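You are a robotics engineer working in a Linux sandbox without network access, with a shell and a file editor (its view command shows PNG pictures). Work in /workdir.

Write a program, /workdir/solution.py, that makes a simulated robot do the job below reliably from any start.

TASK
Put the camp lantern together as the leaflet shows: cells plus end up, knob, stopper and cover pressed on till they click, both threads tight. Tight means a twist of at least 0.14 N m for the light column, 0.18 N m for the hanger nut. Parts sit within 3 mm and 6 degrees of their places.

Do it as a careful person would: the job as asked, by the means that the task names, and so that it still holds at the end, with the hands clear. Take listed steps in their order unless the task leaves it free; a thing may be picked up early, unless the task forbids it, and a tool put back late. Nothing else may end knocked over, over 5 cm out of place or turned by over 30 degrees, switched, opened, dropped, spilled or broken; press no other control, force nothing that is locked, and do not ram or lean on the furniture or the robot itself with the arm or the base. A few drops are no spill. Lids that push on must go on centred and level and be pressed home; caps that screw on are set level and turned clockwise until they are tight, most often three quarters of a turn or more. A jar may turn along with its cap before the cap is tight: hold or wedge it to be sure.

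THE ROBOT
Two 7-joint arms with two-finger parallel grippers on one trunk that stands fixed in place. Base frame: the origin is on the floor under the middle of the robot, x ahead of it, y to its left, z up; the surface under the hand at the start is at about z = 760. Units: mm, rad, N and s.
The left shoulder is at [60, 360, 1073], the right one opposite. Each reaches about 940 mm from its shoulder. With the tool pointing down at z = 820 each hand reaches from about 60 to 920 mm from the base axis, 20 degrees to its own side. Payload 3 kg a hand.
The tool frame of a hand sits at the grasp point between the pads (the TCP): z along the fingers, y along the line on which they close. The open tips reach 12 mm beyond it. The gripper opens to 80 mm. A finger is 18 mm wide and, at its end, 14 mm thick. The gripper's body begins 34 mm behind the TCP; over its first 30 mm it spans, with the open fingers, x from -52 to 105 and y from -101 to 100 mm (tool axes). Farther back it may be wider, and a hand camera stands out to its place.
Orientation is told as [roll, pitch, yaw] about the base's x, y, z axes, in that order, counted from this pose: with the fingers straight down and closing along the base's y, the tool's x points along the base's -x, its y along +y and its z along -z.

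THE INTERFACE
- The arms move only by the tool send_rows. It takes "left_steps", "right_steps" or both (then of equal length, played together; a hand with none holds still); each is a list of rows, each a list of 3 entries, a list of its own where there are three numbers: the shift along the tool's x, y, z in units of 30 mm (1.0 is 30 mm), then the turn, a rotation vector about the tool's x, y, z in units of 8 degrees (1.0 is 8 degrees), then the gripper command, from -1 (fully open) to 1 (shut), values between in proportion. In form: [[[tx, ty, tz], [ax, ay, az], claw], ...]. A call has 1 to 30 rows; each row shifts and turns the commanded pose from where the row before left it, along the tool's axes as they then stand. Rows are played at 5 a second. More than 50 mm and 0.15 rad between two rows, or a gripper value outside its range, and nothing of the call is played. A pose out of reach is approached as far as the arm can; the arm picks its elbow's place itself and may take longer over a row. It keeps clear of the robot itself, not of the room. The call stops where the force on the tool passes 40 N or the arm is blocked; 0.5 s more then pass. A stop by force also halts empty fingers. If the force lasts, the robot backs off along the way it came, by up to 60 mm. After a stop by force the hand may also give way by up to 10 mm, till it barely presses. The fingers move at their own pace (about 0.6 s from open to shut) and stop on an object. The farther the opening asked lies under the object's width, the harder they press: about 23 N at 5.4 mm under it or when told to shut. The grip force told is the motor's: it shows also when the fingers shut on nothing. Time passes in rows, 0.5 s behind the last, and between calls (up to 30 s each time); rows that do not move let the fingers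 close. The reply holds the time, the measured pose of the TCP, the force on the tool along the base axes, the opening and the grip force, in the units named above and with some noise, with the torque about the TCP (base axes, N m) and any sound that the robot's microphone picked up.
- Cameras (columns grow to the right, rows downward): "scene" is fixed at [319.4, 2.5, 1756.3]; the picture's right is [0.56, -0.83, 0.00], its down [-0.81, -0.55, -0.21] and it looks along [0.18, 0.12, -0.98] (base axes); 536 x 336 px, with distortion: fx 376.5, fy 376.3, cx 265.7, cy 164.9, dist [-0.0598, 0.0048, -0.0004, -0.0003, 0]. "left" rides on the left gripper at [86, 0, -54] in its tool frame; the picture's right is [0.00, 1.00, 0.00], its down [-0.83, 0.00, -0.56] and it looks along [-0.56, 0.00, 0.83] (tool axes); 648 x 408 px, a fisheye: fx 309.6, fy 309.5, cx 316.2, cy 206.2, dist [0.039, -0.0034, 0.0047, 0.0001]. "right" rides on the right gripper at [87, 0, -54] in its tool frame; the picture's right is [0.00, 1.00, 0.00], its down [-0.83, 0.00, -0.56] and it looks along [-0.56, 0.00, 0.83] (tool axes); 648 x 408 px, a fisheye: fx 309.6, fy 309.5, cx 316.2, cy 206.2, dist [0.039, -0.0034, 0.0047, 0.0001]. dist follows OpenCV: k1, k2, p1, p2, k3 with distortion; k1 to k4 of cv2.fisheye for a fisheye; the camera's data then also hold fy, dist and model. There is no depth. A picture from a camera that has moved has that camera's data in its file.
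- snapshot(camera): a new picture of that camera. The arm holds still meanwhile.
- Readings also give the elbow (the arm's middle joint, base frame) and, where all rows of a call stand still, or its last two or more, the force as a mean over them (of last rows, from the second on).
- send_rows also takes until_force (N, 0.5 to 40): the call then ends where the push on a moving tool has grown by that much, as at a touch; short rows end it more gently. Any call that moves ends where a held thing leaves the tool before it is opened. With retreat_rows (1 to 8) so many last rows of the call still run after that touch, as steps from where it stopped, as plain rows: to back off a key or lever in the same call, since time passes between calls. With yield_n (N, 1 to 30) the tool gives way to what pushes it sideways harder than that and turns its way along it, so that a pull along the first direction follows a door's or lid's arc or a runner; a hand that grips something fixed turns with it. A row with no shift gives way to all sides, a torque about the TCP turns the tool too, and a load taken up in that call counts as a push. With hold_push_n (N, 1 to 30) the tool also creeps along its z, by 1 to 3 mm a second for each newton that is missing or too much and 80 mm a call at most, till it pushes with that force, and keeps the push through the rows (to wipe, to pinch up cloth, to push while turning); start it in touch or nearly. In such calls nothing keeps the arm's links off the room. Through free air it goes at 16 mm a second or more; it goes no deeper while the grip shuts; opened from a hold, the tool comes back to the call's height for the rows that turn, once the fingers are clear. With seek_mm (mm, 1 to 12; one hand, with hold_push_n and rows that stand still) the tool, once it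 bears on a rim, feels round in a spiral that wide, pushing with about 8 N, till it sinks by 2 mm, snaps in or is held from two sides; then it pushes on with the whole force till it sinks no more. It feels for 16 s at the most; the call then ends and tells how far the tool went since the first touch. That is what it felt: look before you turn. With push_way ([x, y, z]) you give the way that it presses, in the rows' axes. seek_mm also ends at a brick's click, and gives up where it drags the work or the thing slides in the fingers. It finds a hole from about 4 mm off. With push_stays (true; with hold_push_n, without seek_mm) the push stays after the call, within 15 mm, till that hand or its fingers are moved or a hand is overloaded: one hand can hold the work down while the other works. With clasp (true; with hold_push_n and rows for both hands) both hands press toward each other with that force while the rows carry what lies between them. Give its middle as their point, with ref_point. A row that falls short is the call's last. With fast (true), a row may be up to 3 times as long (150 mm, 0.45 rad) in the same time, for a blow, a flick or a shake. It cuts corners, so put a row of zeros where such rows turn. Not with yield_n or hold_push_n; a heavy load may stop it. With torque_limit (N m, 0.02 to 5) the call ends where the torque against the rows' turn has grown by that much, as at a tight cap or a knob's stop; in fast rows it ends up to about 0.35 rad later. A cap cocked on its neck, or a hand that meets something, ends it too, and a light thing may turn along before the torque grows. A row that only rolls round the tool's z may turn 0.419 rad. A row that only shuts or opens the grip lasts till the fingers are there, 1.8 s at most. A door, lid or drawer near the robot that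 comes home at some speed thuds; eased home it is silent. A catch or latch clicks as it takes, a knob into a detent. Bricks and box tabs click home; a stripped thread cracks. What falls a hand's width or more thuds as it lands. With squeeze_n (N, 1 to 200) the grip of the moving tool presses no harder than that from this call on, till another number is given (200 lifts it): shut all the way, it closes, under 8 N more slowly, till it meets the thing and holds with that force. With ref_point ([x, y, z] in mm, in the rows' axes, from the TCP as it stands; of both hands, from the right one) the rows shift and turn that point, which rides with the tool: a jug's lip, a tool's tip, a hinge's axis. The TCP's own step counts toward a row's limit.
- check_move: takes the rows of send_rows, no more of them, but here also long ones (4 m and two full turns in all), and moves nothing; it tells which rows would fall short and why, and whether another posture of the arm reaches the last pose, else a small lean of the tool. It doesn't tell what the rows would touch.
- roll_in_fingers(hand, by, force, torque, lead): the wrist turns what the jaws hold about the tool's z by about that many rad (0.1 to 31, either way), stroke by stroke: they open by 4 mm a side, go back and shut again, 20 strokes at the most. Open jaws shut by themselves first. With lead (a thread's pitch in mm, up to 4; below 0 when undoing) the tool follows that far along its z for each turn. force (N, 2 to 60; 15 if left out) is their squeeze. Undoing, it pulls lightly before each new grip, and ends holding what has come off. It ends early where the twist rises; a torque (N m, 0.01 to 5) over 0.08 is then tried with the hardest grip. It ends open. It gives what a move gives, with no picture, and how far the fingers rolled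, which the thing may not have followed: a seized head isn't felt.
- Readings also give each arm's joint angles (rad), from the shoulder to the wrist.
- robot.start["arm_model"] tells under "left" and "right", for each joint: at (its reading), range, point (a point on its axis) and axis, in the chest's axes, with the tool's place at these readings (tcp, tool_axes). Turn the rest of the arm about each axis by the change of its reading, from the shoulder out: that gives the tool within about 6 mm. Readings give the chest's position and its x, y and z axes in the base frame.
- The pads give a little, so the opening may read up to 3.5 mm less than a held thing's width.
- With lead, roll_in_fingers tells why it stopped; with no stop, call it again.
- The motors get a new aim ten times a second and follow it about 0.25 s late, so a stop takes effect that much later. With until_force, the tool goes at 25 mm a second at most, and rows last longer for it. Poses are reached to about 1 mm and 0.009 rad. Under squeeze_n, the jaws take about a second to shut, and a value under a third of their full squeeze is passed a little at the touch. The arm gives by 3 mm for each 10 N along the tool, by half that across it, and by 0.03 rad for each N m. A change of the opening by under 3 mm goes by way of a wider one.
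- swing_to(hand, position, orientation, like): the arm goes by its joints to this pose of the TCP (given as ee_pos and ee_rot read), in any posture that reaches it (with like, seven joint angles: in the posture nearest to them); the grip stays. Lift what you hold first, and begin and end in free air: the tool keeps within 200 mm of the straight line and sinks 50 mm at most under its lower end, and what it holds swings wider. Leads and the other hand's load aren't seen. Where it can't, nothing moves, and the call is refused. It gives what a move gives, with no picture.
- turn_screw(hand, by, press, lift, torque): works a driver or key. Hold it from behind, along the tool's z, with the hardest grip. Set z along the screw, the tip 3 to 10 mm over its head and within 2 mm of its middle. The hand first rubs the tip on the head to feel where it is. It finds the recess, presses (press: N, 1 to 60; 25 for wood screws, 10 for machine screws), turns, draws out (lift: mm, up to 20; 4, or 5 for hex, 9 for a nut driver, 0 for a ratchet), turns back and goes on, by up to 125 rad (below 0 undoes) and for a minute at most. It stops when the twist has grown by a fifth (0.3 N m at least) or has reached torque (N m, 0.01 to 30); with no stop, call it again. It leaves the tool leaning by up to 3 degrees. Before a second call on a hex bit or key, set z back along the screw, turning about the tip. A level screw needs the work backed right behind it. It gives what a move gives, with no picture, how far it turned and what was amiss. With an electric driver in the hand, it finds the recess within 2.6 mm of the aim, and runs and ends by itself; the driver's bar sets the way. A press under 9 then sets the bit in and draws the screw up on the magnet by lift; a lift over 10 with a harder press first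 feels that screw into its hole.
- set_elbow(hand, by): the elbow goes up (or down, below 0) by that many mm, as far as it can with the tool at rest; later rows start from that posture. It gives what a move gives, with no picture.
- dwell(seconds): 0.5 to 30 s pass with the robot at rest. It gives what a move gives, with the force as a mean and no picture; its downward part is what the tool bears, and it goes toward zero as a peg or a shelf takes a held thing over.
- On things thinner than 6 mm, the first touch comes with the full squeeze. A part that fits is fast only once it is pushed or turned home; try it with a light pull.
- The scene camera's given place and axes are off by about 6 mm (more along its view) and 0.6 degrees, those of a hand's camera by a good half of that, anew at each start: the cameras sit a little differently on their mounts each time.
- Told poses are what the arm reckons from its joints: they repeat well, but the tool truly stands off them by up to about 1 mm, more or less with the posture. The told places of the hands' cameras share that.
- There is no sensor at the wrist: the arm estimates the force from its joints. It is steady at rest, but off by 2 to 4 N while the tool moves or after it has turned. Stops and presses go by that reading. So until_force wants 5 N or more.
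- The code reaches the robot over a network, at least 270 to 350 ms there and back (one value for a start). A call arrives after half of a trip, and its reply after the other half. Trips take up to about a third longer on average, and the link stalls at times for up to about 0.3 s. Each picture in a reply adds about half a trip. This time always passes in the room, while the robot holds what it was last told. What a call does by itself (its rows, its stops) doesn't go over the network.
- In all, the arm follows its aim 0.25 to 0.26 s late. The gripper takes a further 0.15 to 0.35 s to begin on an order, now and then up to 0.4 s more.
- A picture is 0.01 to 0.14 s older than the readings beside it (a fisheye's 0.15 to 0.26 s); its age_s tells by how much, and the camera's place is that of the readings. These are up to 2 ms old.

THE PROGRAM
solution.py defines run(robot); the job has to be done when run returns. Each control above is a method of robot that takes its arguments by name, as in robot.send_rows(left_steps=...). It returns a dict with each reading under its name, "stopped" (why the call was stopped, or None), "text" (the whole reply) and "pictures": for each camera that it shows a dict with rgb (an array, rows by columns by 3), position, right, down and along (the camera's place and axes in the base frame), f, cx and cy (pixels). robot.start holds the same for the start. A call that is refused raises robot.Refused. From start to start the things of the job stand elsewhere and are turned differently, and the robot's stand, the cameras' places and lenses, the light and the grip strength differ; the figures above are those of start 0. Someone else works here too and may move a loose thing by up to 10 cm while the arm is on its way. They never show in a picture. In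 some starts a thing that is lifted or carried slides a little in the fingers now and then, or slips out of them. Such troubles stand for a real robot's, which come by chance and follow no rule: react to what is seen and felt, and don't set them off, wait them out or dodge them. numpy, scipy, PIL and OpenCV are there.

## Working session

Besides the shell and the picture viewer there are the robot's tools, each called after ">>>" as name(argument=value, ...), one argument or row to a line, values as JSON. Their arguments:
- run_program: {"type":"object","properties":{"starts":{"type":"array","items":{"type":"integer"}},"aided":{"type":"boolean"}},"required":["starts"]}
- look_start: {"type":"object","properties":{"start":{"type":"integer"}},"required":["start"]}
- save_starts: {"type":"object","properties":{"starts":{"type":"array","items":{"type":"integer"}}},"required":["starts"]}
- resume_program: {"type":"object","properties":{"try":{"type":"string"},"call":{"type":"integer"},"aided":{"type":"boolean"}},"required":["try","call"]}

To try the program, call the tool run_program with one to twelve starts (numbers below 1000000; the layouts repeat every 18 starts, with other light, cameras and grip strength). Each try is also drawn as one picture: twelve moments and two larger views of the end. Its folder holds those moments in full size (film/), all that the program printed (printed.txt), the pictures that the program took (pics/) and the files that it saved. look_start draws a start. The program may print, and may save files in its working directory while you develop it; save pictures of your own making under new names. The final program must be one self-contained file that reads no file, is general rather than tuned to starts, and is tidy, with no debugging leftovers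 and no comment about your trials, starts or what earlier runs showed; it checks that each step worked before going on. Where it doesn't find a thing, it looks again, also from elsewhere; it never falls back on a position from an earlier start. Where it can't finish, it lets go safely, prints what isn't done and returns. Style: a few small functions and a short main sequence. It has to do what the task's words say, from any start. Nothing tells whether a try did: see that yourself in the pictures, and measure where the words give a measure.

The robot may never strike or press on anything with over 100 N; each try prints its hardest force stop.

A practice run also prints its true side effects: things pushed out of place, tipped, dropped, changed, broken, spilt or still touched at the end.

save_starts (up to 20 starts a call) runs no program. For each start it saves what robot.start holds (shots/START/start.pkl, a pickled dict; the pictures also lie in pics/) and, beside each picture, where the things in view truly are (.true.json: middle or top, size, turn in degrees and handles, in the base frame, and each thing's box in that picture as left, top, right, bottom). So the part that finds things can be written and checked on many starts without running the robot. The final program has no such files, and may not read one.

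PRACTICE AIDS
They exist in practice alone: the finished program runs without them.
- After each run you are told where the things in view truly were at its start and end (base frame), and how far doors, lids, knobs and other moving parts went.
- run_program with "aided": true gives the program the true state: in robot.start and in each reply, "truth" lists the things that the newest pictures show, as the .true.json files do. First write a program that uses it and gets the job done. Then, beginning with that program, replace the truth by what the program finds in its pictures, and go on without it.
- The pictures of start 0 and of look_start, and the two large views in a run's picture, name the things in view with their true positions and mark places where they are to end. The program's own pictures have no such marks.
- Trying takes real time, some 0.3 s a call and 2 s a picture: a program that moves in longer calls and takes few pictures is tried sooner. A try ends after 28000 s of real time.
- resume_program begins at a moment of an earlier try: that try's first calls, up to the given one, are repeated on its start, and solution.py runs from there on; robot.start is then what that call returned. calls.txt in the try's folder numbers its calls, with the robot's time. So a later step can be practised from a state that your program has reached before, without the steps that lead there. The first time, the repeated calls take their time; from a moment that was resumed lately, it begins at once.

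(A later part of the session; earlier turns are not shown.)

```bash
cd /workdir && ls && wc -l src/*.py
```

```text
__pycache__
build.sh
det.py
det.sh
dev.py
exp.py
found
lantern.py
lib0.py
m0left.pkl
m1.py
m2.py
m3.py
m4.py
m5.py
mont.py
mounts.pkl
o1.txt
o2.txt
pics
runs
shots
solution.py
solution_cap.py
src
start0
survey.txt
t1.py
t2.py
t3.py
t4.py
t5.py
v
vis0.py
wrap.py
   81 src/a_head.py
  193 src/b_shapes.py
  154 src/c_view.py
  119 src/d_arm.py
  213 src/e_scan.py
  188 src/f_plan.py
  156 src/g_bench.py
  197 src/h_work.py
   47 src/i_main.py
 1348 total
```

```bash
cd /workdir && cat src/a_head.py src/b_shapes.py src/c_view.py
```

```text
"""Put the camp lantern together as its leaflet shows.

The hand cameras find each part and fit a solid model to its edges. Grasps are chosen so
that the hand clears everything around, every part is measured again in the fingers above
its place, and every step is checked by feel and by sight before the next one begins.
Lengths are in mm, angles in degrees, poses are 4 x 4 matrices in the robot's base frame.
"""
import re
from collections import namedtuple
from contextlib import suppress
from functools import lru_cache
from itertools import product

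import cv2
import numpy as np
from numpy.linalg import inv, norm
from scipy import ndimage
from scipy.spatial.transform import Rotation


class Trouble(Exception):
    """A step did not work out."""


# ---------------------------------------------------------------- poses

UP = np.array([0.0, 0.0, 1.0])


def shift(x=0.0, y=0.0, z=0.0):
    pose = np.eye(4)
    pose[:3, 3] = x, y, z
    return pose


def turn(x=0.0, y=0.0, z=0.0):
    """The pose that is turned by this rotation vector."""
    pose = np.eye(4)
    pose[:3, :3] = Rotation.from_rotvec([x, y, z], degrees=True).as_matrix()
    return pose


def nudge(step):
    """The pose for a step of three shifts and three turns."""
    return shift(*step[:3]) @ turn(*step[3:])


def step_of(pose):
    return np.r_[pose[:3, 3], Rotation.from_matrix(pose[:3, :3]).as_rotvec(degrees=True)]


def apply(pose, points):
    """Points carried by a pose, or by each of a stack of poses."""
    moved = np.asarray(points, float) @ np.swapaxes(pose[..., :3, :3], -1, -2)
    return moved + (pose[:3, 3] if pose.ndim == 2 else pose[:, None, :3, 3])


def place_of(pose):
    return pose[..., :3, 3].copy()


def unit(vectors):
    return vectors / (norm(vectors, axis=-1, keepdims=True) + 1e-9)


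def bearing(vector):
    return np.degrees(np.arctan2(vector[..., 1], vector[..., 0]))


def wrap(angle, period=360.0):
    return (angle + period / 2) % period - period / 2


def lean_of(pose):
    """The angle between the z axis of a pose and the vertical."""
    return np.degrees(np.arccos(np.clip(pose[..., 2, 2], -1, 1)))


FINGERS_DOWN = turn(y=180)


# ---------------------------------------------------------------- shapes

# An upright prism: middle x, y, half sides a, b, corner radius r, from z0 to z1, edges rounded by e.
Solid = namedtuple("Solid", "x y a b r z0 z1 e")
# Solids; rims: further outlines in their top faces, such as holes; bulk: room taken by what has no fixed outline.
Shape = namedtuple("Shape", "solids rims bulk", defaults=[(), ()])
CORNERS = ((1, 1), (-1, 1), (-1, -1), (1, -1))


def disc(r, z0, z1=None, x=0.0, y=0.0, e=0.0):
    return Solid(x, y, r, r, r, z0, z0 if z1 is None else z1, e)


def box(a, b, z0, z1=None, x=0.0, y=0.0, r=0.2, e=0.0):
    return Solid(x, y, a, b, r, z0, z0 if z1 is None else z1, e)


WELLS = [(21.0 * i, 21.0 * j) for i, j in CORNERS]
ROD_HOLES = [(33.0 * i, 33.0 * j) for i, j in CORNERS]
PIN, SLOT = (-22.0, -63.0), (22.0, -63.0)

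SHAPES = {
    "base": Shape((box(46, 46, 0, 30, r=4), box(42.2, 42.2, 30, 38, r=2.3, e=1), box(42, 16, 0, 22, y=-62),
                   disc(2.6, 22, 31, *PIN)),
                  (*(disc(9.75, 38, 38, *at) for at in WELLS), box(6.4, 3.85, 22, 22, *SLOT))),
    "knob": Shape((disc(10, 0, 16, e=0.6),)),
    "stopper": Shape((box(5.8, 3.1, 0, 7.3), box(9.9, 7, 7.3, 21, r=2, e=1.6))),
    "cell": Shape((disc(9.1, 0, 65, e=1),), (disc(7.2, 65),)),
    "cover": Shape((box(46, 46, 0, 58, r=4.5, e=0.7), disc(24.5, 58, 71.8, e=1)),
                   (disc(9, 71.8), *(disc(5.2, 58, 58, *at) for at in ROD_HOLES))),
    "column": Shape((disc(8, 0, 7.5), disc(13.3, 7.5, 22, e=1.5), disc(10, 22, 66), disc(3.8, 66, 93.5))),
    "globe": Shape((disc(28.5, 0, 74),), (disc(25.2, 74),)),
    "rod": Shape((disc(5, 0, 85, e=0.5),)),
    "roof": Shape((box(46, 46, 0, 12.7, r=4.3, e=0.3), disc(16.7, 12.7, 25, e=0.3)), (disc(4.4, 25),)),
    "nut": Shape((disc(14, 0, 15, e=0.9),), (), (disc(11, 15, 34),)),
}

BEIGE, TEAL, PURPLE, RED, ORANGE = (165, 145, 115), (48, 98, 90), (105, 55, 125), (200, 78, 62), (230, 129, 56)
WHITE, CREAM, GREY, STEEL, DARK = (230, 220, 205), (172, 154, 112), (168, 158, 145), (120, 104, 75), (63, 58, 50)
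# Heights at which a part can be held (the best first), its width there, the angle after which it looks the same,
# and some points in it with the colours that show there.
Kind = namedtuple("Kind", "grips width period spots")
KINDS = {
    "cover": Kind((72,), 49, 90, {(0, 0, 10): TEAL}),
    "base": Kind((), 92, 360, {(0, -70, 14): TEAL}),
    "roof": Kind((26.5,), 33.4, 90, {(0, 0, 5): TEAL}),
    "globe": Kind((72, 55, 37), 57, 15, {}),
    "cell": Kind((58, 45, 30, 15), 18.2, 15, {(0, 0, z): PURPLE for z in (40, 25, 8, 52)} | {(0, 0, 65): WHITE}),
    "stopper": Kind((21, 14), 19.8, 180, {(0, 0, 14): RED}),
    "knob": Kind((20, 10), 20, 15, {(0, 0, 8): ORANGE}),
    "column": Kind((63, 50, 35), 20, 15, {(0, 0, 45): CREAM, (0, 0, 85): GREY}),
    "nut": Kind((18.5, 9), 28, 15, {(0, 0, 6): DARK, (0, 0, 31): GREY}),
    "rod": Kind((79, 62, 42), 10, 15, {(0, 0, 50): STEEL, (0, 0, 85): WHITE}),
}

# Where a part sits in the lantern, how far above that it meets its guide, and what holds it.
Step = namedtuple("Step", "name seat guide hold")
LEAFLET = (
    Step("knob", shift(*PIN, 22), 9, "click"),
    Step("stopper", shift(*SLOT, 14.7), 7.3, "click"),
    *(Step("cell", shift(*well, 6), 32, "weight") for well in WELLS),
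    Step("cover", shift(z=30), 8, "click"),
    Step("column", shift(z=94.3), 7.5, "thread"),
    Step("globe", shift(z=88), 14, "weight"),
    *(Step("rod", shift(*hole, 76), 12, "weight") for hole in ROD_HOLES),
    Step("roof", shift(z=154), 34, "weight"),
    Step("nut", shift(z=179), 9, "thread"),
)


def lantern_shape(steps):
    """The base with the parts of these steps in their seats."""
    fields = [list(field) for field in SHAPES["base"]]
    for step in steps:
        x, y, z = place_of(step.seat)
        for field, solids in zip(fields, SHAPES[step.name]):
            field += [s._replace(x=s.x + x, y=s.y + y, z0=s.z0 + z, z1=s.z1 + z) for s in solids]
    return Shape(*map(tuple, fields))


def height_of(shape):
    return max(solid.z1 for solid in shape.solids)


def gripper(opening):
    """The fingers and the body of a hand, in its tool frame."""
    half = opening / 2
    fingers = [solid for side in (-1, 1) for solid in (
        box(9.2, 7.5, -7, 12, y=side * (half + 7.5)),
        box(10, 6.5, -15, -7, y=side * (half + 14)),
        box(11, 8.5, -34, -15, y=side * (half + 18)))]
    return (*fingers, box(21, 103, -112, -34))


CAMERAS_AND_WRIST = (box(12, 16, -86, -45, x=-43), box(21, 13, -88, -49, x=92), box(30, 6, -104, -72, x=50),
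                     disc(48, -260, -104))


@lru_cache(maxsize=None)
def outline(solid, gap):
    """Points about a gap apart round the cross-section of a solid, and their outward normals."""
    core = np.array(CORNERS + CORNERS[:1]) * [solid.a - solid.r, solid.b - solid.r]
    points, angles = [], []
    for k in range(4):
        count = round(solid.r * np.pi / 2 / min(gap, 0.3 * solid.r + 0.6))
        angles += [90 * (k + (i + 0.5) / count) for i in range(count)]
        points += [core[k]] * count
        count = int(np.ceil(norm(core[k + 1] - core[k]) / gap))
        angles += [90 * (k + 1)] * count
        points += [core[k] + (core[k + 1] - core[k]) * (i + 0.5) / count for i in range(count)]
    normals = np.c_[np.cos(np.radians(angles)), np.sin(np.radians(angles)), np.zeros(len(angles))]
    return np.c_[np.array(points) + [solid.x, solid.y], normals[:, 2]] + solid.r * normals, normals


def hull(solid):
    """Points round the bottom and the top of a solid."""
    return np.vstack([outline(solid, 9.0)[0] + z * UP for z in (solid.z0, solid.z1)])


def hull_of(shape):
    return np.vstack([hull(solid) for solid in shape.solids + shape.bulk])


@lru_cache(maxsize=None)
def hand_points(opening):
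    """Points on a hand, in its tool frame, with a little room to spare round all but the fingers."""
    *fingers, body = gripper(opening)
    bulky = [s._replace(a=s.a + 2, b=s.b + 2, z1=s.z1 + 3) for s in (body, *CAMERAS_AND_WRIST)]
    points = []
    for s in fingers + bulky:
        points += [outline(s, 10.0)[0] + z * UP for z in np.arange(s.z1, max(s.z0, s.z1 - 80), -25)]
        points += [outline(s._replace(a=s.a - inset, b=s.b - inset, r=max(s.r - inset, 0.2)), 10.0)[0] + s.z1 * UP
                   for inset in range(9, int(min(s.a, s.b)), 9)]
    return np.vstack(points)


FACETS = np.r_[[[np.cos(a), np.sin(a), 0] for a in np.arange(12) * np.pi / 12], [UP]]


def screened(solids, eye, points, grow=0.0):
    """Which points lie behind one of the solids, as seen from the eye."""
    along = (points - eye) @ FACETS.T
    along[np.abs(along) < 1e-9] = 1e-9
    hidden = np.zeros(len(points), bool)
    for s in solids:
        half = np.abs(FACETS[:, :2]) @ [s.a - s.r, s.b - s.r] + s.r + grow
        half[-1] = (s.z1 - s.z0) / 2 + grow
        middle = FACETS @ ([s.x, s.y, (s.z0 + s.z1) / 2] - eye)
        near, far = (middle - half) / along, (middle + half) / along
        enter, leave = np.minimum(near, far).max(1), np.maximum(near, far).min(1)
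        hidden |= (enter < leave) & (enter < 1) & (leave > 0)
    return hidden


def edges(shape, eye, gap=2.0):
    """Points on those edges of a shape that face the eye, and the way each edge runs."""
    points, ways = [], []
    for solid in shape.solids + shape.rims:
        ring, normals = outline(solid, gap)
        for z, side in {solid.z0: -1, solid.z1: 1}.items():
            sight = eye - ring - z * UP
            out, over = (sight * normals).sum(1), side * sight[:, 2]
            slant = np.where(out * over < 0, np.arctan2(abs(out), abs(over)), np.pi / 4)[:, None]
            inset = (1 - np.cos(slant)) * normals + (1 - np.sin(slant)) * side * UP
            facing = (out > 0) | (over > 0)
            points.append((ring + z * UP - solid.e * inset)[facing])
            ways.append(np.cross(UP, normals)[facing])
        heights = np.arange(solid.z0 + gap / 2, solid.z1, gap)
        core = np.array(CORNERS) * [solid.a - solid.r, solid.b - solid.r] + [solid.x, solid.y]
        to_core = (core - eye[:2]) @ [1, 1j]
        for side in (-1, 1) if len(heights) and abs(to_core).min() > solid.r * 1.2 else ():
            graze = to_core * np.exp(1j * side * np.arcsin(solid.r / abs(to_core)))
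            k = np.argmax(side * np.angle(graze * to_core.mean().conjugate()))
            touch = side * 1j * solid.r * graze[k] / abs(graze[k])
            points.append(np.r_[core[k] + [touch.real, touch.imag], 0] + heights[:, None] * UP)
            ways.append(np.tile(UP, (len(heights), 1)))
    points, ways = np.vstack(points), np.vstack(ways)
    seen = ~screened(shape.solids, eye, points, -0.4 - max(solid.e for solid in shape.solids) / 2)
    return points[seen], ways[seen]


def depth_in(solids, points):
    """How deep points lie in the solids; outside of them, minus their distance."""
    depth = np.full(points.shape[:-1], -np.inf)
    for s in solids:
        dx, dy = np.abs(points[..., 0] - s.x) - s.a + s.r, np.abs(points[..., 1] - s.y) - s.b + s.r
        side = np.hypot(np.maximum(dx, 0), np.maximum(dy, 0)) + np.minimum(np.maximum(dx, dy), 0) - s.r
        top = np.maximum(s.z0 - points[..., 2], points[..., 2] - s.z1)
        outside = np.hypot(np.maximum(side, 0), np.maximum(top, 0)) + np.minimum(np.maximum(side, top), 0)
        depth = np.maximum(depth, -outside)
    return depth


# ---------------------------------------------------------------- pictures and model fitting

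class View:
    """A hand camera's picture. `mount` corrects the told pose of the camera; `screens` are
    pairs of solids and their pose, the things in the hand's own way."""

    def __init__(self, picture, mount, screens):
        self.rgb = picture["rgb"].astype(np.float32)
        axes = np.transpose([picture["right"], picture["down"], picture["along"]])
        self.told = shift(*picture["position"]) @ turn(*Rotation.from_matrix(axes).as_rotvec(degrees=True))
        self.focal, self.centre = np.array([picture["f"], picture["fy"]]), np.array([picture["cx"], picture["cy"]])
        self.lens = np.r_[picture["dist"][3::-1], 1.0]
        self.mount, self.screens = mount, screens

    @property
    def pose(self):
        return self.told @ self.mount

    def pixels(self, local):
        """Where points given in the camera's own frame show."""
        radius = np.hypot(local[..., 0], local[..., 1]) + 1e-9
        angle = np.arctan2(radius, local[..., 2])
        return local[..., :2] * (angle * np.polyval(self.lens, angle ** 2) / radius)[..., None] * self.focal + self.centre

    def project(self, points):
        return self.pixels(apply(inv(self.pose), points))

    def inside(self, pixels, border=4):
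        within = (pixels > border) & (pixels < np.array(self.rgb.shape[1::-1]) - border)
        return within.all(-1) & (norm((pixels - self.centre) / self.focal, axis=-1) < 1.05)

    def shows(self, points, screens=()):
        seen = self.inside(self.project(points))
        for solids, pose in (*self.screens, *screens):
            back = inv(pose)
            seen[seen] = ~screened(solids, apply(back, place_of(self.pose)), apply(back, points[seen]), 1.0)
        return seen


def sample(image, pixels):
    """An image's values at a 2-D array of pixel positions."""
    return cv2.remap(image, pixels.astype(np.float32), None, cv2.INTER_LINEAR, borderMode=cv2.BORDER_REPLICATE)


# Edge points of a model, their pixels, the normals there and the edge strength along these.
Marks = namedtuple("Marks", "view points pixels normals offsets strength")
Fit = namedtuple("Fit", "pose support count")


def mark_edges(view, shape, pose, reach, screens=()):
    """Read the picture across each visible edge of a shape, up to `reach` pixels to either side."""
    points, ways = edges(shape, apply(inv(pose), place_of(view.pose)))
    pixels = view.project(apply(pose, points))
    runs = view.project(apply(pose, points + 0.1 * ways)) - pixels
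    seen = view.shows(apply(pose, points), screens) & (norm(runs, axis=1) > 0.02)
    points, pixels, runs = points[seen], pixels[seen], unit(runs[seen])
    normals = runs[:, ::-1] * [1, -1]
    offsets = np.arange(-np.ceil(reach) - 1, np.ceil(reach) + 1.1, 0.5)
    if not seen.any():
        return Marks(view, points, pixels, normals, offsets[1:-1], np.zeros((0, len(offsets) - 2)))
    lines = pixels[:, None] + normals[:, None] * offsets[:, None]
    colours = sum(sample(view.rgb, lines + side * runs[:, None]) for side in (-1, 0, 1)) / 3
    slopes = ndimage.gaussian_filter1d(colours[:, 2:] - colours[:, :-2], 1.0, axis=1)
    return Marks(view, points, pixels, normals, offsets[1:-1], norm(slopes, axis=2))


def nearest_edges(marks, reach):
    """Offset and weight of the likeliest edge along each normal."""
    g = marks.strength
    peaks = (g[:, 1:-1] >= g[:, 2:]) & (g[:, 1:-1] > g[:, :-2])
    appeal = peaks * np.sqrt(g[:, 1:-1]) * np.exp(-0.5 * (marks.offsets[1:-1] / (0.7 * reach)) ** 2)
    rows, best = np.arange(len(g)), appeal.argmax(1) + 1
    before, top, after = g[rows, best - 1], g[rows, best], g[rows, best + 1]
    offset = marks.offsets[best] + np.clip(0.25 * (before - after) / np.minimum(before - 2 * top + after, -1e-6), -1, 1)
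    return offset, peaks.any(1) * top ** 2 / (top ** 2 + 7.0 ** 2)


def drift(marks, pose, axes):
    """How far each mark moves along its normal for a small step of the shape in these axes."""
    steps = [axes @ nudge(0.05 * step) @ inv(axes) @ pose for step in np.eye(7, 6)]
    moved = marks.view.project(np.array([apply(step, marks.points) for step in steps]))
    return ((moved[:6] - moved[6]) * marks.normals).sum(-1).T / 0.05


def salience(marks):
    """How much the edge at each offset stands out from those near it."""
    gain = marks.strength / (marks.strength + 12)
    return ndimage.maximum_filter1d(gain, 3, axis=1) - ndimage.uniform_filter1d(gain, 25, axis=1)


def evidence(shape, pose, views, screens=()):
    """How plainly the views show the shape at this pose: about 0 if it is not there, 0.2 or more if it is."""
    gains = [salience(mark_edges(view, shape, pose, 6, screens)) for view in views]
    gains = np.concatenate([gain[:, gain.shape[1] // 2] for gain in gains])
    return gains.sum() / (len(gains) + 20)


def search(shape, pose, views, axes, steps, screens=()):
    """Of the given small steps, take the one that lays the shape's edges best on those seen."""
    score = -1e-6 * norm(steps, axis=1)
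    for view in views:
        moves = drift(mark_edges(view, shape, pose, 0, screens), pose, axes) @ steps.T
        if len(moves):
            marks = mark_edges(view, shape, pose, np.abs(moves).max() + 6, screens)
            score += np.take_along_axis(salience(marks), np.rint(2 * (moves - marks.offsets[0])).astype(int), 1).sum(0)
    return axes @ nudge(steps[score.argmax()]) @ inv(axes) @ pose


def grid(*spans, pitch=1.0):
    """All steps within these spans of the six degrees of freedom."""
    return np.array(list(product(*(np.arange(-(s // pitch), s // pitch + 1) * pitch for s in spans))))


def refine(shape, pose, views, axes, spread, screens=(), expected=None):
    """Fit the pose to the edges nearby. `spread` tells, in `axes`, how far it may differ from the expected."""
    expected = pose if expected is None else expected
    stiffness = np.diag(1 / np.square(spread, dtype=float))
    for reach in (4, 3, 2, 2):
        marks = [mark_edges(view, shape, pose, reach, screens) for view in views]
        slope = np.vstack([drift(m, pose, axes) for m in marks])
        offset, weight = np.hstack([nearest_edges(m, reach) for m in marks])
        away, step = step_of(inv(axes) @ pose @ inv(expected) @ axes), np.zeros(6)
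        for _ in range(5):
            trust = 0.5 * weight / (1 + ((offset - slope @ step) / (0.3 * reach)) ** 2)
            step = np.linalg.solve(slope.T * trust @ slope + stiffness, slope.T * trust @ offset - stiffness @ away)
        pose = axes @ nudge(step) @ inv(axes) @ pose
    return Fit(pose, np.sum(weight * (np.abs(offset - slope @ step) < 1.2)) / max(len(weight), 1), len(weight))


def refit(shape, pose, views, axes, spread, steps, screens=()):
    """Refine a pose, unless one of the steps leads to a clearly better fit."""
    near = refine(shape, pose, views, axes, spread, screens)
    far = refine(shape, search(shape, pose, views, axes, steps, screens), views, axes, spread, screens)
    return far if far.support > near.support + 0.06 else near


def fit_mount(shape, pose, views):
    """Adjust the mount that these views of one thing share, along with the thing's pose."""
    mount, stiffness = views[0].mount, np.diag(1 / np.square([4, 4, 8, 0.5, 0.5, 0.5] + [1e3] * 6))
    alone = [search(shape, pose, [view], pose, grid(9, 9, 15, 0, 0, 3, pitch=1.5)) for view in views]
    alone = [refine(shape, own, [view], own, [5, 5, 5, 3, 3, 3]).pose for view, own in zip(views, alone)]
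    for reach in (2, 4, 3, 2, 2):
        marks = [mark_edges(view, shape, own, reach) for view, own in zip(views, alone)]
        slope = np.vstack([np.c_[-drift(m, pose, m.view.pose), drift(m, pose, pose)] for m in marks])
        offset, weight = np.hstack([nearest_edges(m, reach) for m in marks])
        offset += np.hstack([((m.pixels - m.view.project(apply(pose, m.points))) * m.normals).sum(1) for m in marks])
        away, step = np.r_[step_of(mount), np.zeros(6)], np.zeros(12)
        for slack in (30, 10, 3, 1, 0.5, 0.3, 0.3):
            trust = 0.2 * weight / (1 + ((offset - slope @ step) / (slack * reach)) ** 2)
            step = np.linalg.solve(slope.T * trust @ slope + stiffness, slope.T * trust @ offset - stiffness @ away)
        mount[:] = mount @ nudge(step[:6])
        pose = pose @ nudge(step[6:])
        alone = [pose] * len(views)
    return Fit(pose, np.sum(weight * (np.abs(offset - slope @ step) < 1.2)) / max(len(weight), 1), len(weight))
```

```bash
cd /workdir && cat src/d_arm.py src/e_scan.py
```

```text
# ---------------------------------------------------------------- the arms

FULL_GRIP = 200


class Arm:
    """An arm with its hand and its camera. `part` is what it holds, `held` the pose of that in the tool frame."""

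    def __init__(self, robot, side, sounds):
        self.robot, self.side, self.sounds, self.sign = robot, side, sounds, {"left": 1, "right": -1}[side]
        self.shoulder = np.array([60.0, 360.0 * self.sign, 1073.0])
        self.rest = shift(330, 560 * self.sign, 1100) @ FINGERS_DOWN
        self.mount, self.calibrated, self.failed = np.eye(4), False, []
        self.claw, self.part, self.held = -1.0, None, None
        self.note(robot.start)

    def note(self, reply):
        def reading(name):
            return reply[f"{self.side}_{name}"]
        angles = Rotation.from_euler("xyz", reading("ee_rot")).as_rotvec(degrees=True)
        self.pose = shift(*reading("ee_pos")) @ turn(*angles) @ FINGERS_DOWN
        self.width, self.push, self.twist = reading("width"), reading("ft_force")[2], reading("ft_torque")[2]
        self.halted = bool(reply["stopped"]) or "out of reach" in reply["text"]
        self.sounds += re.findall("snap|pop", str(reply.get("heard")))

    def easy_heading(self, place):
        """The heading of the tool at which the wrist is in the middle of its range."""
        return bearing(place - self.shoulder) - 45 * self.sign

    def roll(self, pose):
        """How far the wrist is turned from the middle of its range."""
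        return wrap(heading_of(pose) - self.easy_heading(place_of(pose)))

    def split(self, pose):
        """A pose as six numbers that can be blended: place, lean, and heading within the wrist's range."""
        lean = unit(np.cross(-UP, pose[:3, 2])) * lean_of(pose @ FINGERS_DOWN)
        return np.r_[place_of(pose), lean[:2], self.easy_heading(place_of(pose)) + self.roll(pose)]

    def strain(self, pose):
        """How near a pose is to the limits of arm and wrist: 0 is easy, 1 is out of reach."""
        x, y, z = (inv(pose) @ np.r_[self.shoulder, 1]).T[:3]
        stretch = np.hypot(np.hypot(x, y) - 88, z + 207)
        across = -self.sign * pose[..., 1, 3] / 380
        return np.max([(stretch - 600) / 112, (abs(self.roll(pose)) - 90) / 60, across], 0).clip(0)

    def effort(self, *poses):
        """The cost of reaching all these poses: more near one that has failed, infinite out of reach."""
        strain = np.max([self.strain(pose) for pose in poses], 0)
        misses = sum(norm((poses[0] - failed)[..., :3, :] * [60, 60, 60, 1], axis=(-2, -1)) < 30 for failed in self.failed)
        return np.where(strain < 0.93, 4 * strain ** 3 + 5 * misses, np.inf)

    def path(self, start, goal, stride):
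        """The poses on the way to a goal, a row apart."""
        first, way = self.split(start), self.split(goal) - self.split(start)
        count = int(max(norm(way[:3]) / stride, (norm(way[3:5]) + abs(way[5])) / 8.4)) + 1
        blends = first + np.outer(np.arange(1, count + 1) / count, way)
        return [shift(*blend[:3]) @ turn(*blend[3:5]) @ turn(z=blend[5]) @ FINGERS_DOWN for blend in blends]

    def play(self, steps, **options):
        """Play steps in the tool frame as rows, in as many calls as it takes. False if they were stopped."""
        rows = [[(step[:3] / 30).tolist(), (step[3:] / 8).tolist(), self.claw] for step in steps]
        for first in range(0, len(rows), 30):
            try:
                self.note(self.robot.send_rows(**{self.side + "_steps": rows[first:first + 30]}, **options))
            except self.robot.Refused as refusal:
                raise Trouble(f"a move was refused: {refusal}") from refusal
            if self.part and self.claw > 0.9 and self.width < 0.55 * KINDS[self.part.name].width - 2:
                name, self.part = self.part.name, None
                raise Trouble(f"the {name} is not in the fingers")
            if self.halted:
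                return False
        return True

    def feel(self, goal, force, stride=5.0):
        """Move toward a goal till the push grows by a force. True if it got there untouched."""
        poses = [self.pose] + self.path(self.pose, goal, stride)
        return self.play([step_of(inv(here) @ there) for here, there in zip(poses, poses[1:])], until_force=force)

    def move(self, *goals, stride=48.0):
        """Move through free air."""
        poses = [self.pose]
        for goal in goals:
            poses += self.path(poses[-1], goal, stride)
        if not self.play([step_of(inv(here) @ there) for here, there in zip(poses, poses[1:])]):
            self.failed.append(goals[-1])
            raise Trouble(f"the {self.side} hand was stopped on its way")

    def rise(self, height, stride=30.0):
        self.move(shift(z=height) @ self.pose, stride=stride)

    def spin(self, angle, pace=23.5):
        """Turn clockwise about the tool's own axis, by so many degrees a row."""
        count = int(abs(angle) / pace) + 1
        self.play([np.array([0, 0, 0, 0, 0, angle / count])] * count)

    def stand(self, count=1, **options):
        self.play([np.zeros(6)] * count, **options)

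    def open(self, width):
        self.claw = 1 - min(width, 80) / 40
        self.stand()

    def shut(self, force=FULL_GRIP):
        self.claw = 1.0
        self.stand(3, squeeze_n=force)

    def look(self):
        picture = self.robot.snapshot(camera=self.side)["pictures"][self.side]
        return View(picture, self.mount, [(gripper(self.width), self.pose)])


def heading_of(tool):
    m = tool @ FINGERS_DOWN
    return np.degrees(np.arctan2(m[..., 1, 0] - m[..., 0, 1], m[..., 0, 0] + m[..., 1, 1]))


def sight(point, heading, pitch, distance):
    """The pose of the tool from which its camera looks at a point."""
    return shift(*point) @ turn(z=heading) @ turn(y=pitch) @ FINGERS_DOWN @ shift(0.56 * distance - 86, 0, 54 - 0.83 * distance)
# ---------------------------------------------------------------- finding things

TABLE, MAT = 760.0, 766.0
ORIGIN, CELLS, CELL = np.array([216.0, -564.0]), (528, 752), 1.5


def floor_plan(z, coarse=1):
    """The middles of the cells of a grid over the bench, at a height."""
    x, y = (ORIGIN[k] + (np.arange(CELLS[k] // coarse) + 0.5) * CELL * coarse for k in (0, 1))
    return np.dstack([*np.meshgrid(x, y, indexing="ij"), np.full((len(x), len(y)), z)])


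def cell_of(points):
    return tuple(((points[..., k] - ORIGIN[k]) / CELL).astype(np.int32).clip(0, CELLS[k] - 1) for k in (0, 1))


def grown(image, margin):
    size = 2 * round(margin / CELL) + 1
    return cv2.dilate(image, cv2.getStructuringElement(cv2.MORPH_ELLIPSE, (size, size)))


def distance_from(mask):
    return CELL * cv2.distanceTransform((~mask).astype(np.uint8), cv2.DIST_L2, 5)


class Part:
    def __init__(self, name, shape, pose):
        self.name, self.shape, self.pose = name, shape, pose

    @property
    def middle(self):
        return apply(self.pose, height_of(self.shape) / 2 * UP)

    @property
    def upright(self):
        return lean_of(self.pose) < 30


def screens_of(parts):
    return [(part.shape.solids, part.pose) for part in parts]


def heights_of(parts):
    """The top of the parts over each cell."""
    heights = np.zeros(CELLS, np.float32)
    for corners in sorted((apply(p.pose, hull(s)) for p in parts for s in p.shape.solids + p.shape.bulk),
                          key=lambda corners: corners[:, 2].max()):
        cv2.fillConvexPoly(heights, cv2.convexHull(np.transpose(cell_of(corners)[::-1]).copy()), corners[:, 2].max())
    return heights


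def resting(shape, tip):
    """The pose of a shape, tipped this way, that rests on z = 0 with its middle over the origin."""
    pose = tip @ shift(z=-height_of(shape) / 2)
    return shift(z=-apply(pose, hull_of(shape._replace(bulk=())))[:, 2].min()) @ pose


def attitudes(name, shape, upright):
    """The ways in which a part can stand, or else lie, on a level surface."""
    period = KINDS[name].period
    if upright:
        tips, spins = [np.eye(4)], np.arange(0, period, 15 if period == 15 else 5)
    else:
        tips, spins = [turn(y=90), turn(x=180)] + [turn(x=90)] * (period > 15), np.arange(0, 360, 10)
    tips = [resting(shape, tip) for tip in tips]
    return [turn(z=spin) @ tip for tip in tips for spin in spins if abs(tip[2, 2]) < 0.5 or spin < period]


def locate(part, views, screens, span):
    """Move a part's pose to where the views show it, within about a span of where it was thought to be."""
    shape, pose, top = part.shape, part.pose, height_of(part.shape)
    leans = grid(0, 0, 0, 14, 14, 0, pitch=2)

    def axes(height):
        return shift(*apply(pose, height * UP))
    pose = search(shape, pose, views, axes(top / 2), grid(span, span, 6, 0, 0, 3, pitch=1.5), screens)
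    if part.name != "base":
        pose = search(shape, pose, views, axes(top if lean_of(pose) < 45 else top / 2), leans, screens)
        pose = search(shape, pose, views, axes(top / 2), grid(3, 3, 3, 0, 0, 4), screens)
    return refine(shape, pose, views, axes(top / 2), [4, 4, 4, 4, 4, 4], screens).pose


def straightened(shape, pose):
    """A lean too small to come from standing on the mat's edge is taken for none."""
    if np.tan(np.radians(min(lean_of(pose), 45))) > 0.75 * (MAT - TABLE) / max(2 * solid.a for solid in shape.solids):
        return pose
    half = height_of(shape) / 2
    return shift(*apply(pose, half * UP)) @ turn(z=bearing(pose[:2, 0])) @ shift(z=-half)


def likeness(tones, colour):
    """How like a colour these tones (logarithms of colours) are, from 0 to 1. Gloss may make them paler."""
    wanted = np.log(colour, dtype=np.float32)
    light = tones.mean(-1, keepdims=True)
    tint, hue = tones - light, wanted - wanted.mean()
    strength = (tint @ hue / (hue @ hue)).clip(0.6, 1.4)[:, None]
    return np.exp(-np.square(tint - strength * hue).sum(-1) / 0.06 - np.square(light[:, 0] - wanted.mean()) / 0.5)


class Scan:
    """Views of the bench, laid over one another at a height: what is truly at that height comes out sharp."""

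    def __init__(self, views):
        self.views, self.levels, self.beige = views, {}, {}
        for view in views:
            colours, weight = self.laid(view, MAT)
            red, green, blue = (tones := np.log(colours[weight > 0.7] + 8)).T
            beige = tones[(red - blue > 0.2) & (red > green) & (red - green < 0.3) & (green > 4.2)]
            self.beige[view] = np.median(beige, 0) if len(beige) > 2000 else np.log(BEIGE, dtype=np.float32)
        labels, count = ndimage.label(ndimage.binary_opening(self.votes(())[0] > 0.5, iterations=3))
        patches = [np.argwhere(labels == k + 1) for k in range(count)]
        patches = [patch for patch in patches if len(patch) * CELL ** 2 > 250 ** 2]
        if not patches:
            raise Trouble("the mat is not in sight")
        beyond_floor = max(patches, key=lambda patch: patch[:, 0].mean())
        corners = cv2.boxPoints(cv2.minAreaRect(beyond_floor[:, ::-1].astype(np.int32)))
        self.mat = cv2.fillConvexPoly(np.zeros(CELLS, np.uint8), np.rint(corners).astype(np.int32), 1) > 0
        self.aside = distance_from(self.mat)

    def laid(self, view, z, screens=()):
        """The colour of each cell in a view, and how well the view shows it."""
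        points = floor_plan(z, 4 if screens else 8)
        shown = view.shows(points.reshape(-1, 3), screens).reshape(points.shape[:2])
        weight = ndimage.binary_erosion(shown, border_value=1) * 300 / norm(points - place_of(view.pose), axis=2)
        pixels, weight = (cv2.resize(coarse.astype(np.float32), CELLS[::-1]) for coarse in (view.project(points), weight))
        return sample(view.rgb, pixels), weight

    def votes(self, screens):
        """For each cell, the shares of the views in which it looks like the mat, and like neither mat nor table."""
        mat, other, total = 0, 0, 0.05
        for view in self.views:
            colours, weight = self.laid(view, MAT, screens)
            tones = np.log(cv2.blur(colours, (3, 3)) + 8) - self.beige[view]
            light = tones.mean(2)
            like = (norm(tones - light[..., None], axis=2) < 0.06) & (light > -0.5) & (light < 0.25)
            mat, other, total = mat + weight * like, other + weight * (~like & (light > -0.5)), total + weight
        return mat / total, other / total

    def ground(self, parts):
        """The height of all but the parts. What is not bare is taken to be the higher, the wider it is."""
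        clutter = ndimage.binary_opening(self.votes(screens_of(parts))[1] > 0.7, iterations=2)
        clutter[:self.mat.any(1).argmax()] = False
        clutter = ndimage.binary_fill_holes(clutter) & (grown(heights_of(parts), 6) == 0)
        heights = MAT + np.maximum(14, 1.3 * distance_from(~clutter))
        return np.where(clutter, heights, np.where(self.mat, MAT, TABLE)).astype(np.float32)

    def level(self, z):
        """The tone of each cell, and its edge as a complex number of twice the edge's angle."""
        z = TABLE + 3 * round((z - TABLE) / 3)
        if z not in self.levels:
            tones, edge, total = 0, 0, 1e-3
            for view in self.views:
                colours, weight = self.laid(view, z)
                dx, dy = (cv2.Sobel(np.sqrt(colours + 4), -1, *way) for way in ((0, 1), (1, 0)))
                xx, xy, yy = (cv2.transform(square, np.ones((1, 3))) for square in (dx * dx, dx * dy, dy * dy))
                edge = edge + np.dstack([xx - yy, 2 * xy]) * (weight / (xx + yy + 12))[..., None]
                tones, total = tones + (np.log(colours + 8) - self.beige[view]) * weight[..., None], total + weight
            edge = cv2.GaussianBlur(edge / (total[..., None] + 0.5), None, 0.6)
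            tones = tones / total[..., None] + np.log(BEIGE, dtype=np.float32)
            self.levels[z] = tones.reshape(-1, 3), edge.view(np.complex64).ravel()
        return self.levels[z]

    def read(self, layer, point, cells):
        """The tone (layer 0) or the edge (1) at a point, when its origin is moved over each of the cells."""
        return self.level(point[2])[layer].take(cells + int(np.rint(point[:2] / CELL) @ [CELLS[1], 1]), 0, mode="clip")

    def colour_fit(self, name, pose, cells, most=None):
        spots = list(KINDS[name].spots.items())[:most]
        fits = [likeness(self.read(0, apply(pose, spot), cells), colour) for spot, colour in spots]
        return np.mean(fits, 0) if fits else np.full(len(cells), 0.9)

    def outline_fit(self, shape, pose, cells):
        points, ways = edges(shape, pose[2, :3] * 3e3, 5.0)
        marks = [mark for mark in zip(apply(pose, points), ways @ pose[:2, :3].T @ [1, 1j]) if mark[0][2] < MAT + 105]
        marks = marks[::len(marks) // 80 + 1]
        return sum((self.read(1, point, cells) * -np.complex64(way * way).conj()).real for point, way in marks) / len(marks)

    def guesses(self, name, shape, upright, known):
        """The likeliest poses of a part, away from the known parts."""
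        rests = [shift(z=z) @ pose for pose in attitudes(name, shape, upright) for z in (TABLE, MAT)]
        free = np.flatnonzero((grown(heights_of(known), 4) == 0) & (self.aside < 200))
        score, which = np.zeros(CELLS), np.zeros(CELLS, int)
        for k, rest in enumerate(rests):
            cells = free[self.colour_fit(name, rest, free, 1) > 0.02]
            fit = self.outline_fit(shape, rest, cells) + 0.4 * self.colour_fit(name, rest, cells).clip(0, 0.7) - self.aside.flat[cells] / 1000
            better = fit > score.flat[cells]
            score.flat[cells[better]], which.flat[cells[better]] = fit[better], k
        peaks = np.argwhere((score > 0.1) & (score == ndimage.maximum_filter(score, 9)))
        peaks = peaks[np.argsort(-score[tuple(peaks.T)])][:16]
        return [shift(*ORIGIN + (peak + 0.5) * CELL) @ rests[which[tuple(peak)]] for peak in peaks]

    def rating(self, part, screens):
        """How well edges, colours and place speak for a part: beyond doubt from about 0.35 on."""
        cell = cell_of(part.middle)
        colours = self.colour_fit(part.name, shift(*-part.middle[:2]) @ part.pose, np.array([cell[0] * CELLS[1] + cell[1]]))
        odd = self.aside[cell] / 3000 + (lean_of(part.pose) > 45) * (0.02 if KINDS[part.name].spots else 0.08)
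        return evidence(part.shape, part.pose, self.views, screens) + 0.15 * colours[0] - odd

    def find(self, name, shape, count, known, may_lie):
        """Rated candidates for the parts of a kind, best first."""
        screens, rated = screens_of(known), []
        for upright in (True, False)[:1 + may_lie]:
            parts = [Part(name, shape, pose) for pose in self.guesses(name, shape, upright, known)]
            for part in parts[:count] + sorted(parts[count:], key=lambda part: -self.rating(part, screens))[:3]:
                part.pose = locate(part, self.views, screens, 3 + KINDS[name].width / 25)
                rated.append((self.rating(part, screens), part))
            found = []
            for rating, part in sorted(rated, key=lambda entry: -entry[0]):
                if rating > 0.2 and all(depth_in(shape.solids, apply(inv(p.pose), part.middle)) < -4 for _, p in found):
                    found.append((rating, part))
            if len(found) >= count and found[count - 1][0] > 0.33 and name not in ("stopper", "knob"):
                break
        return found
```

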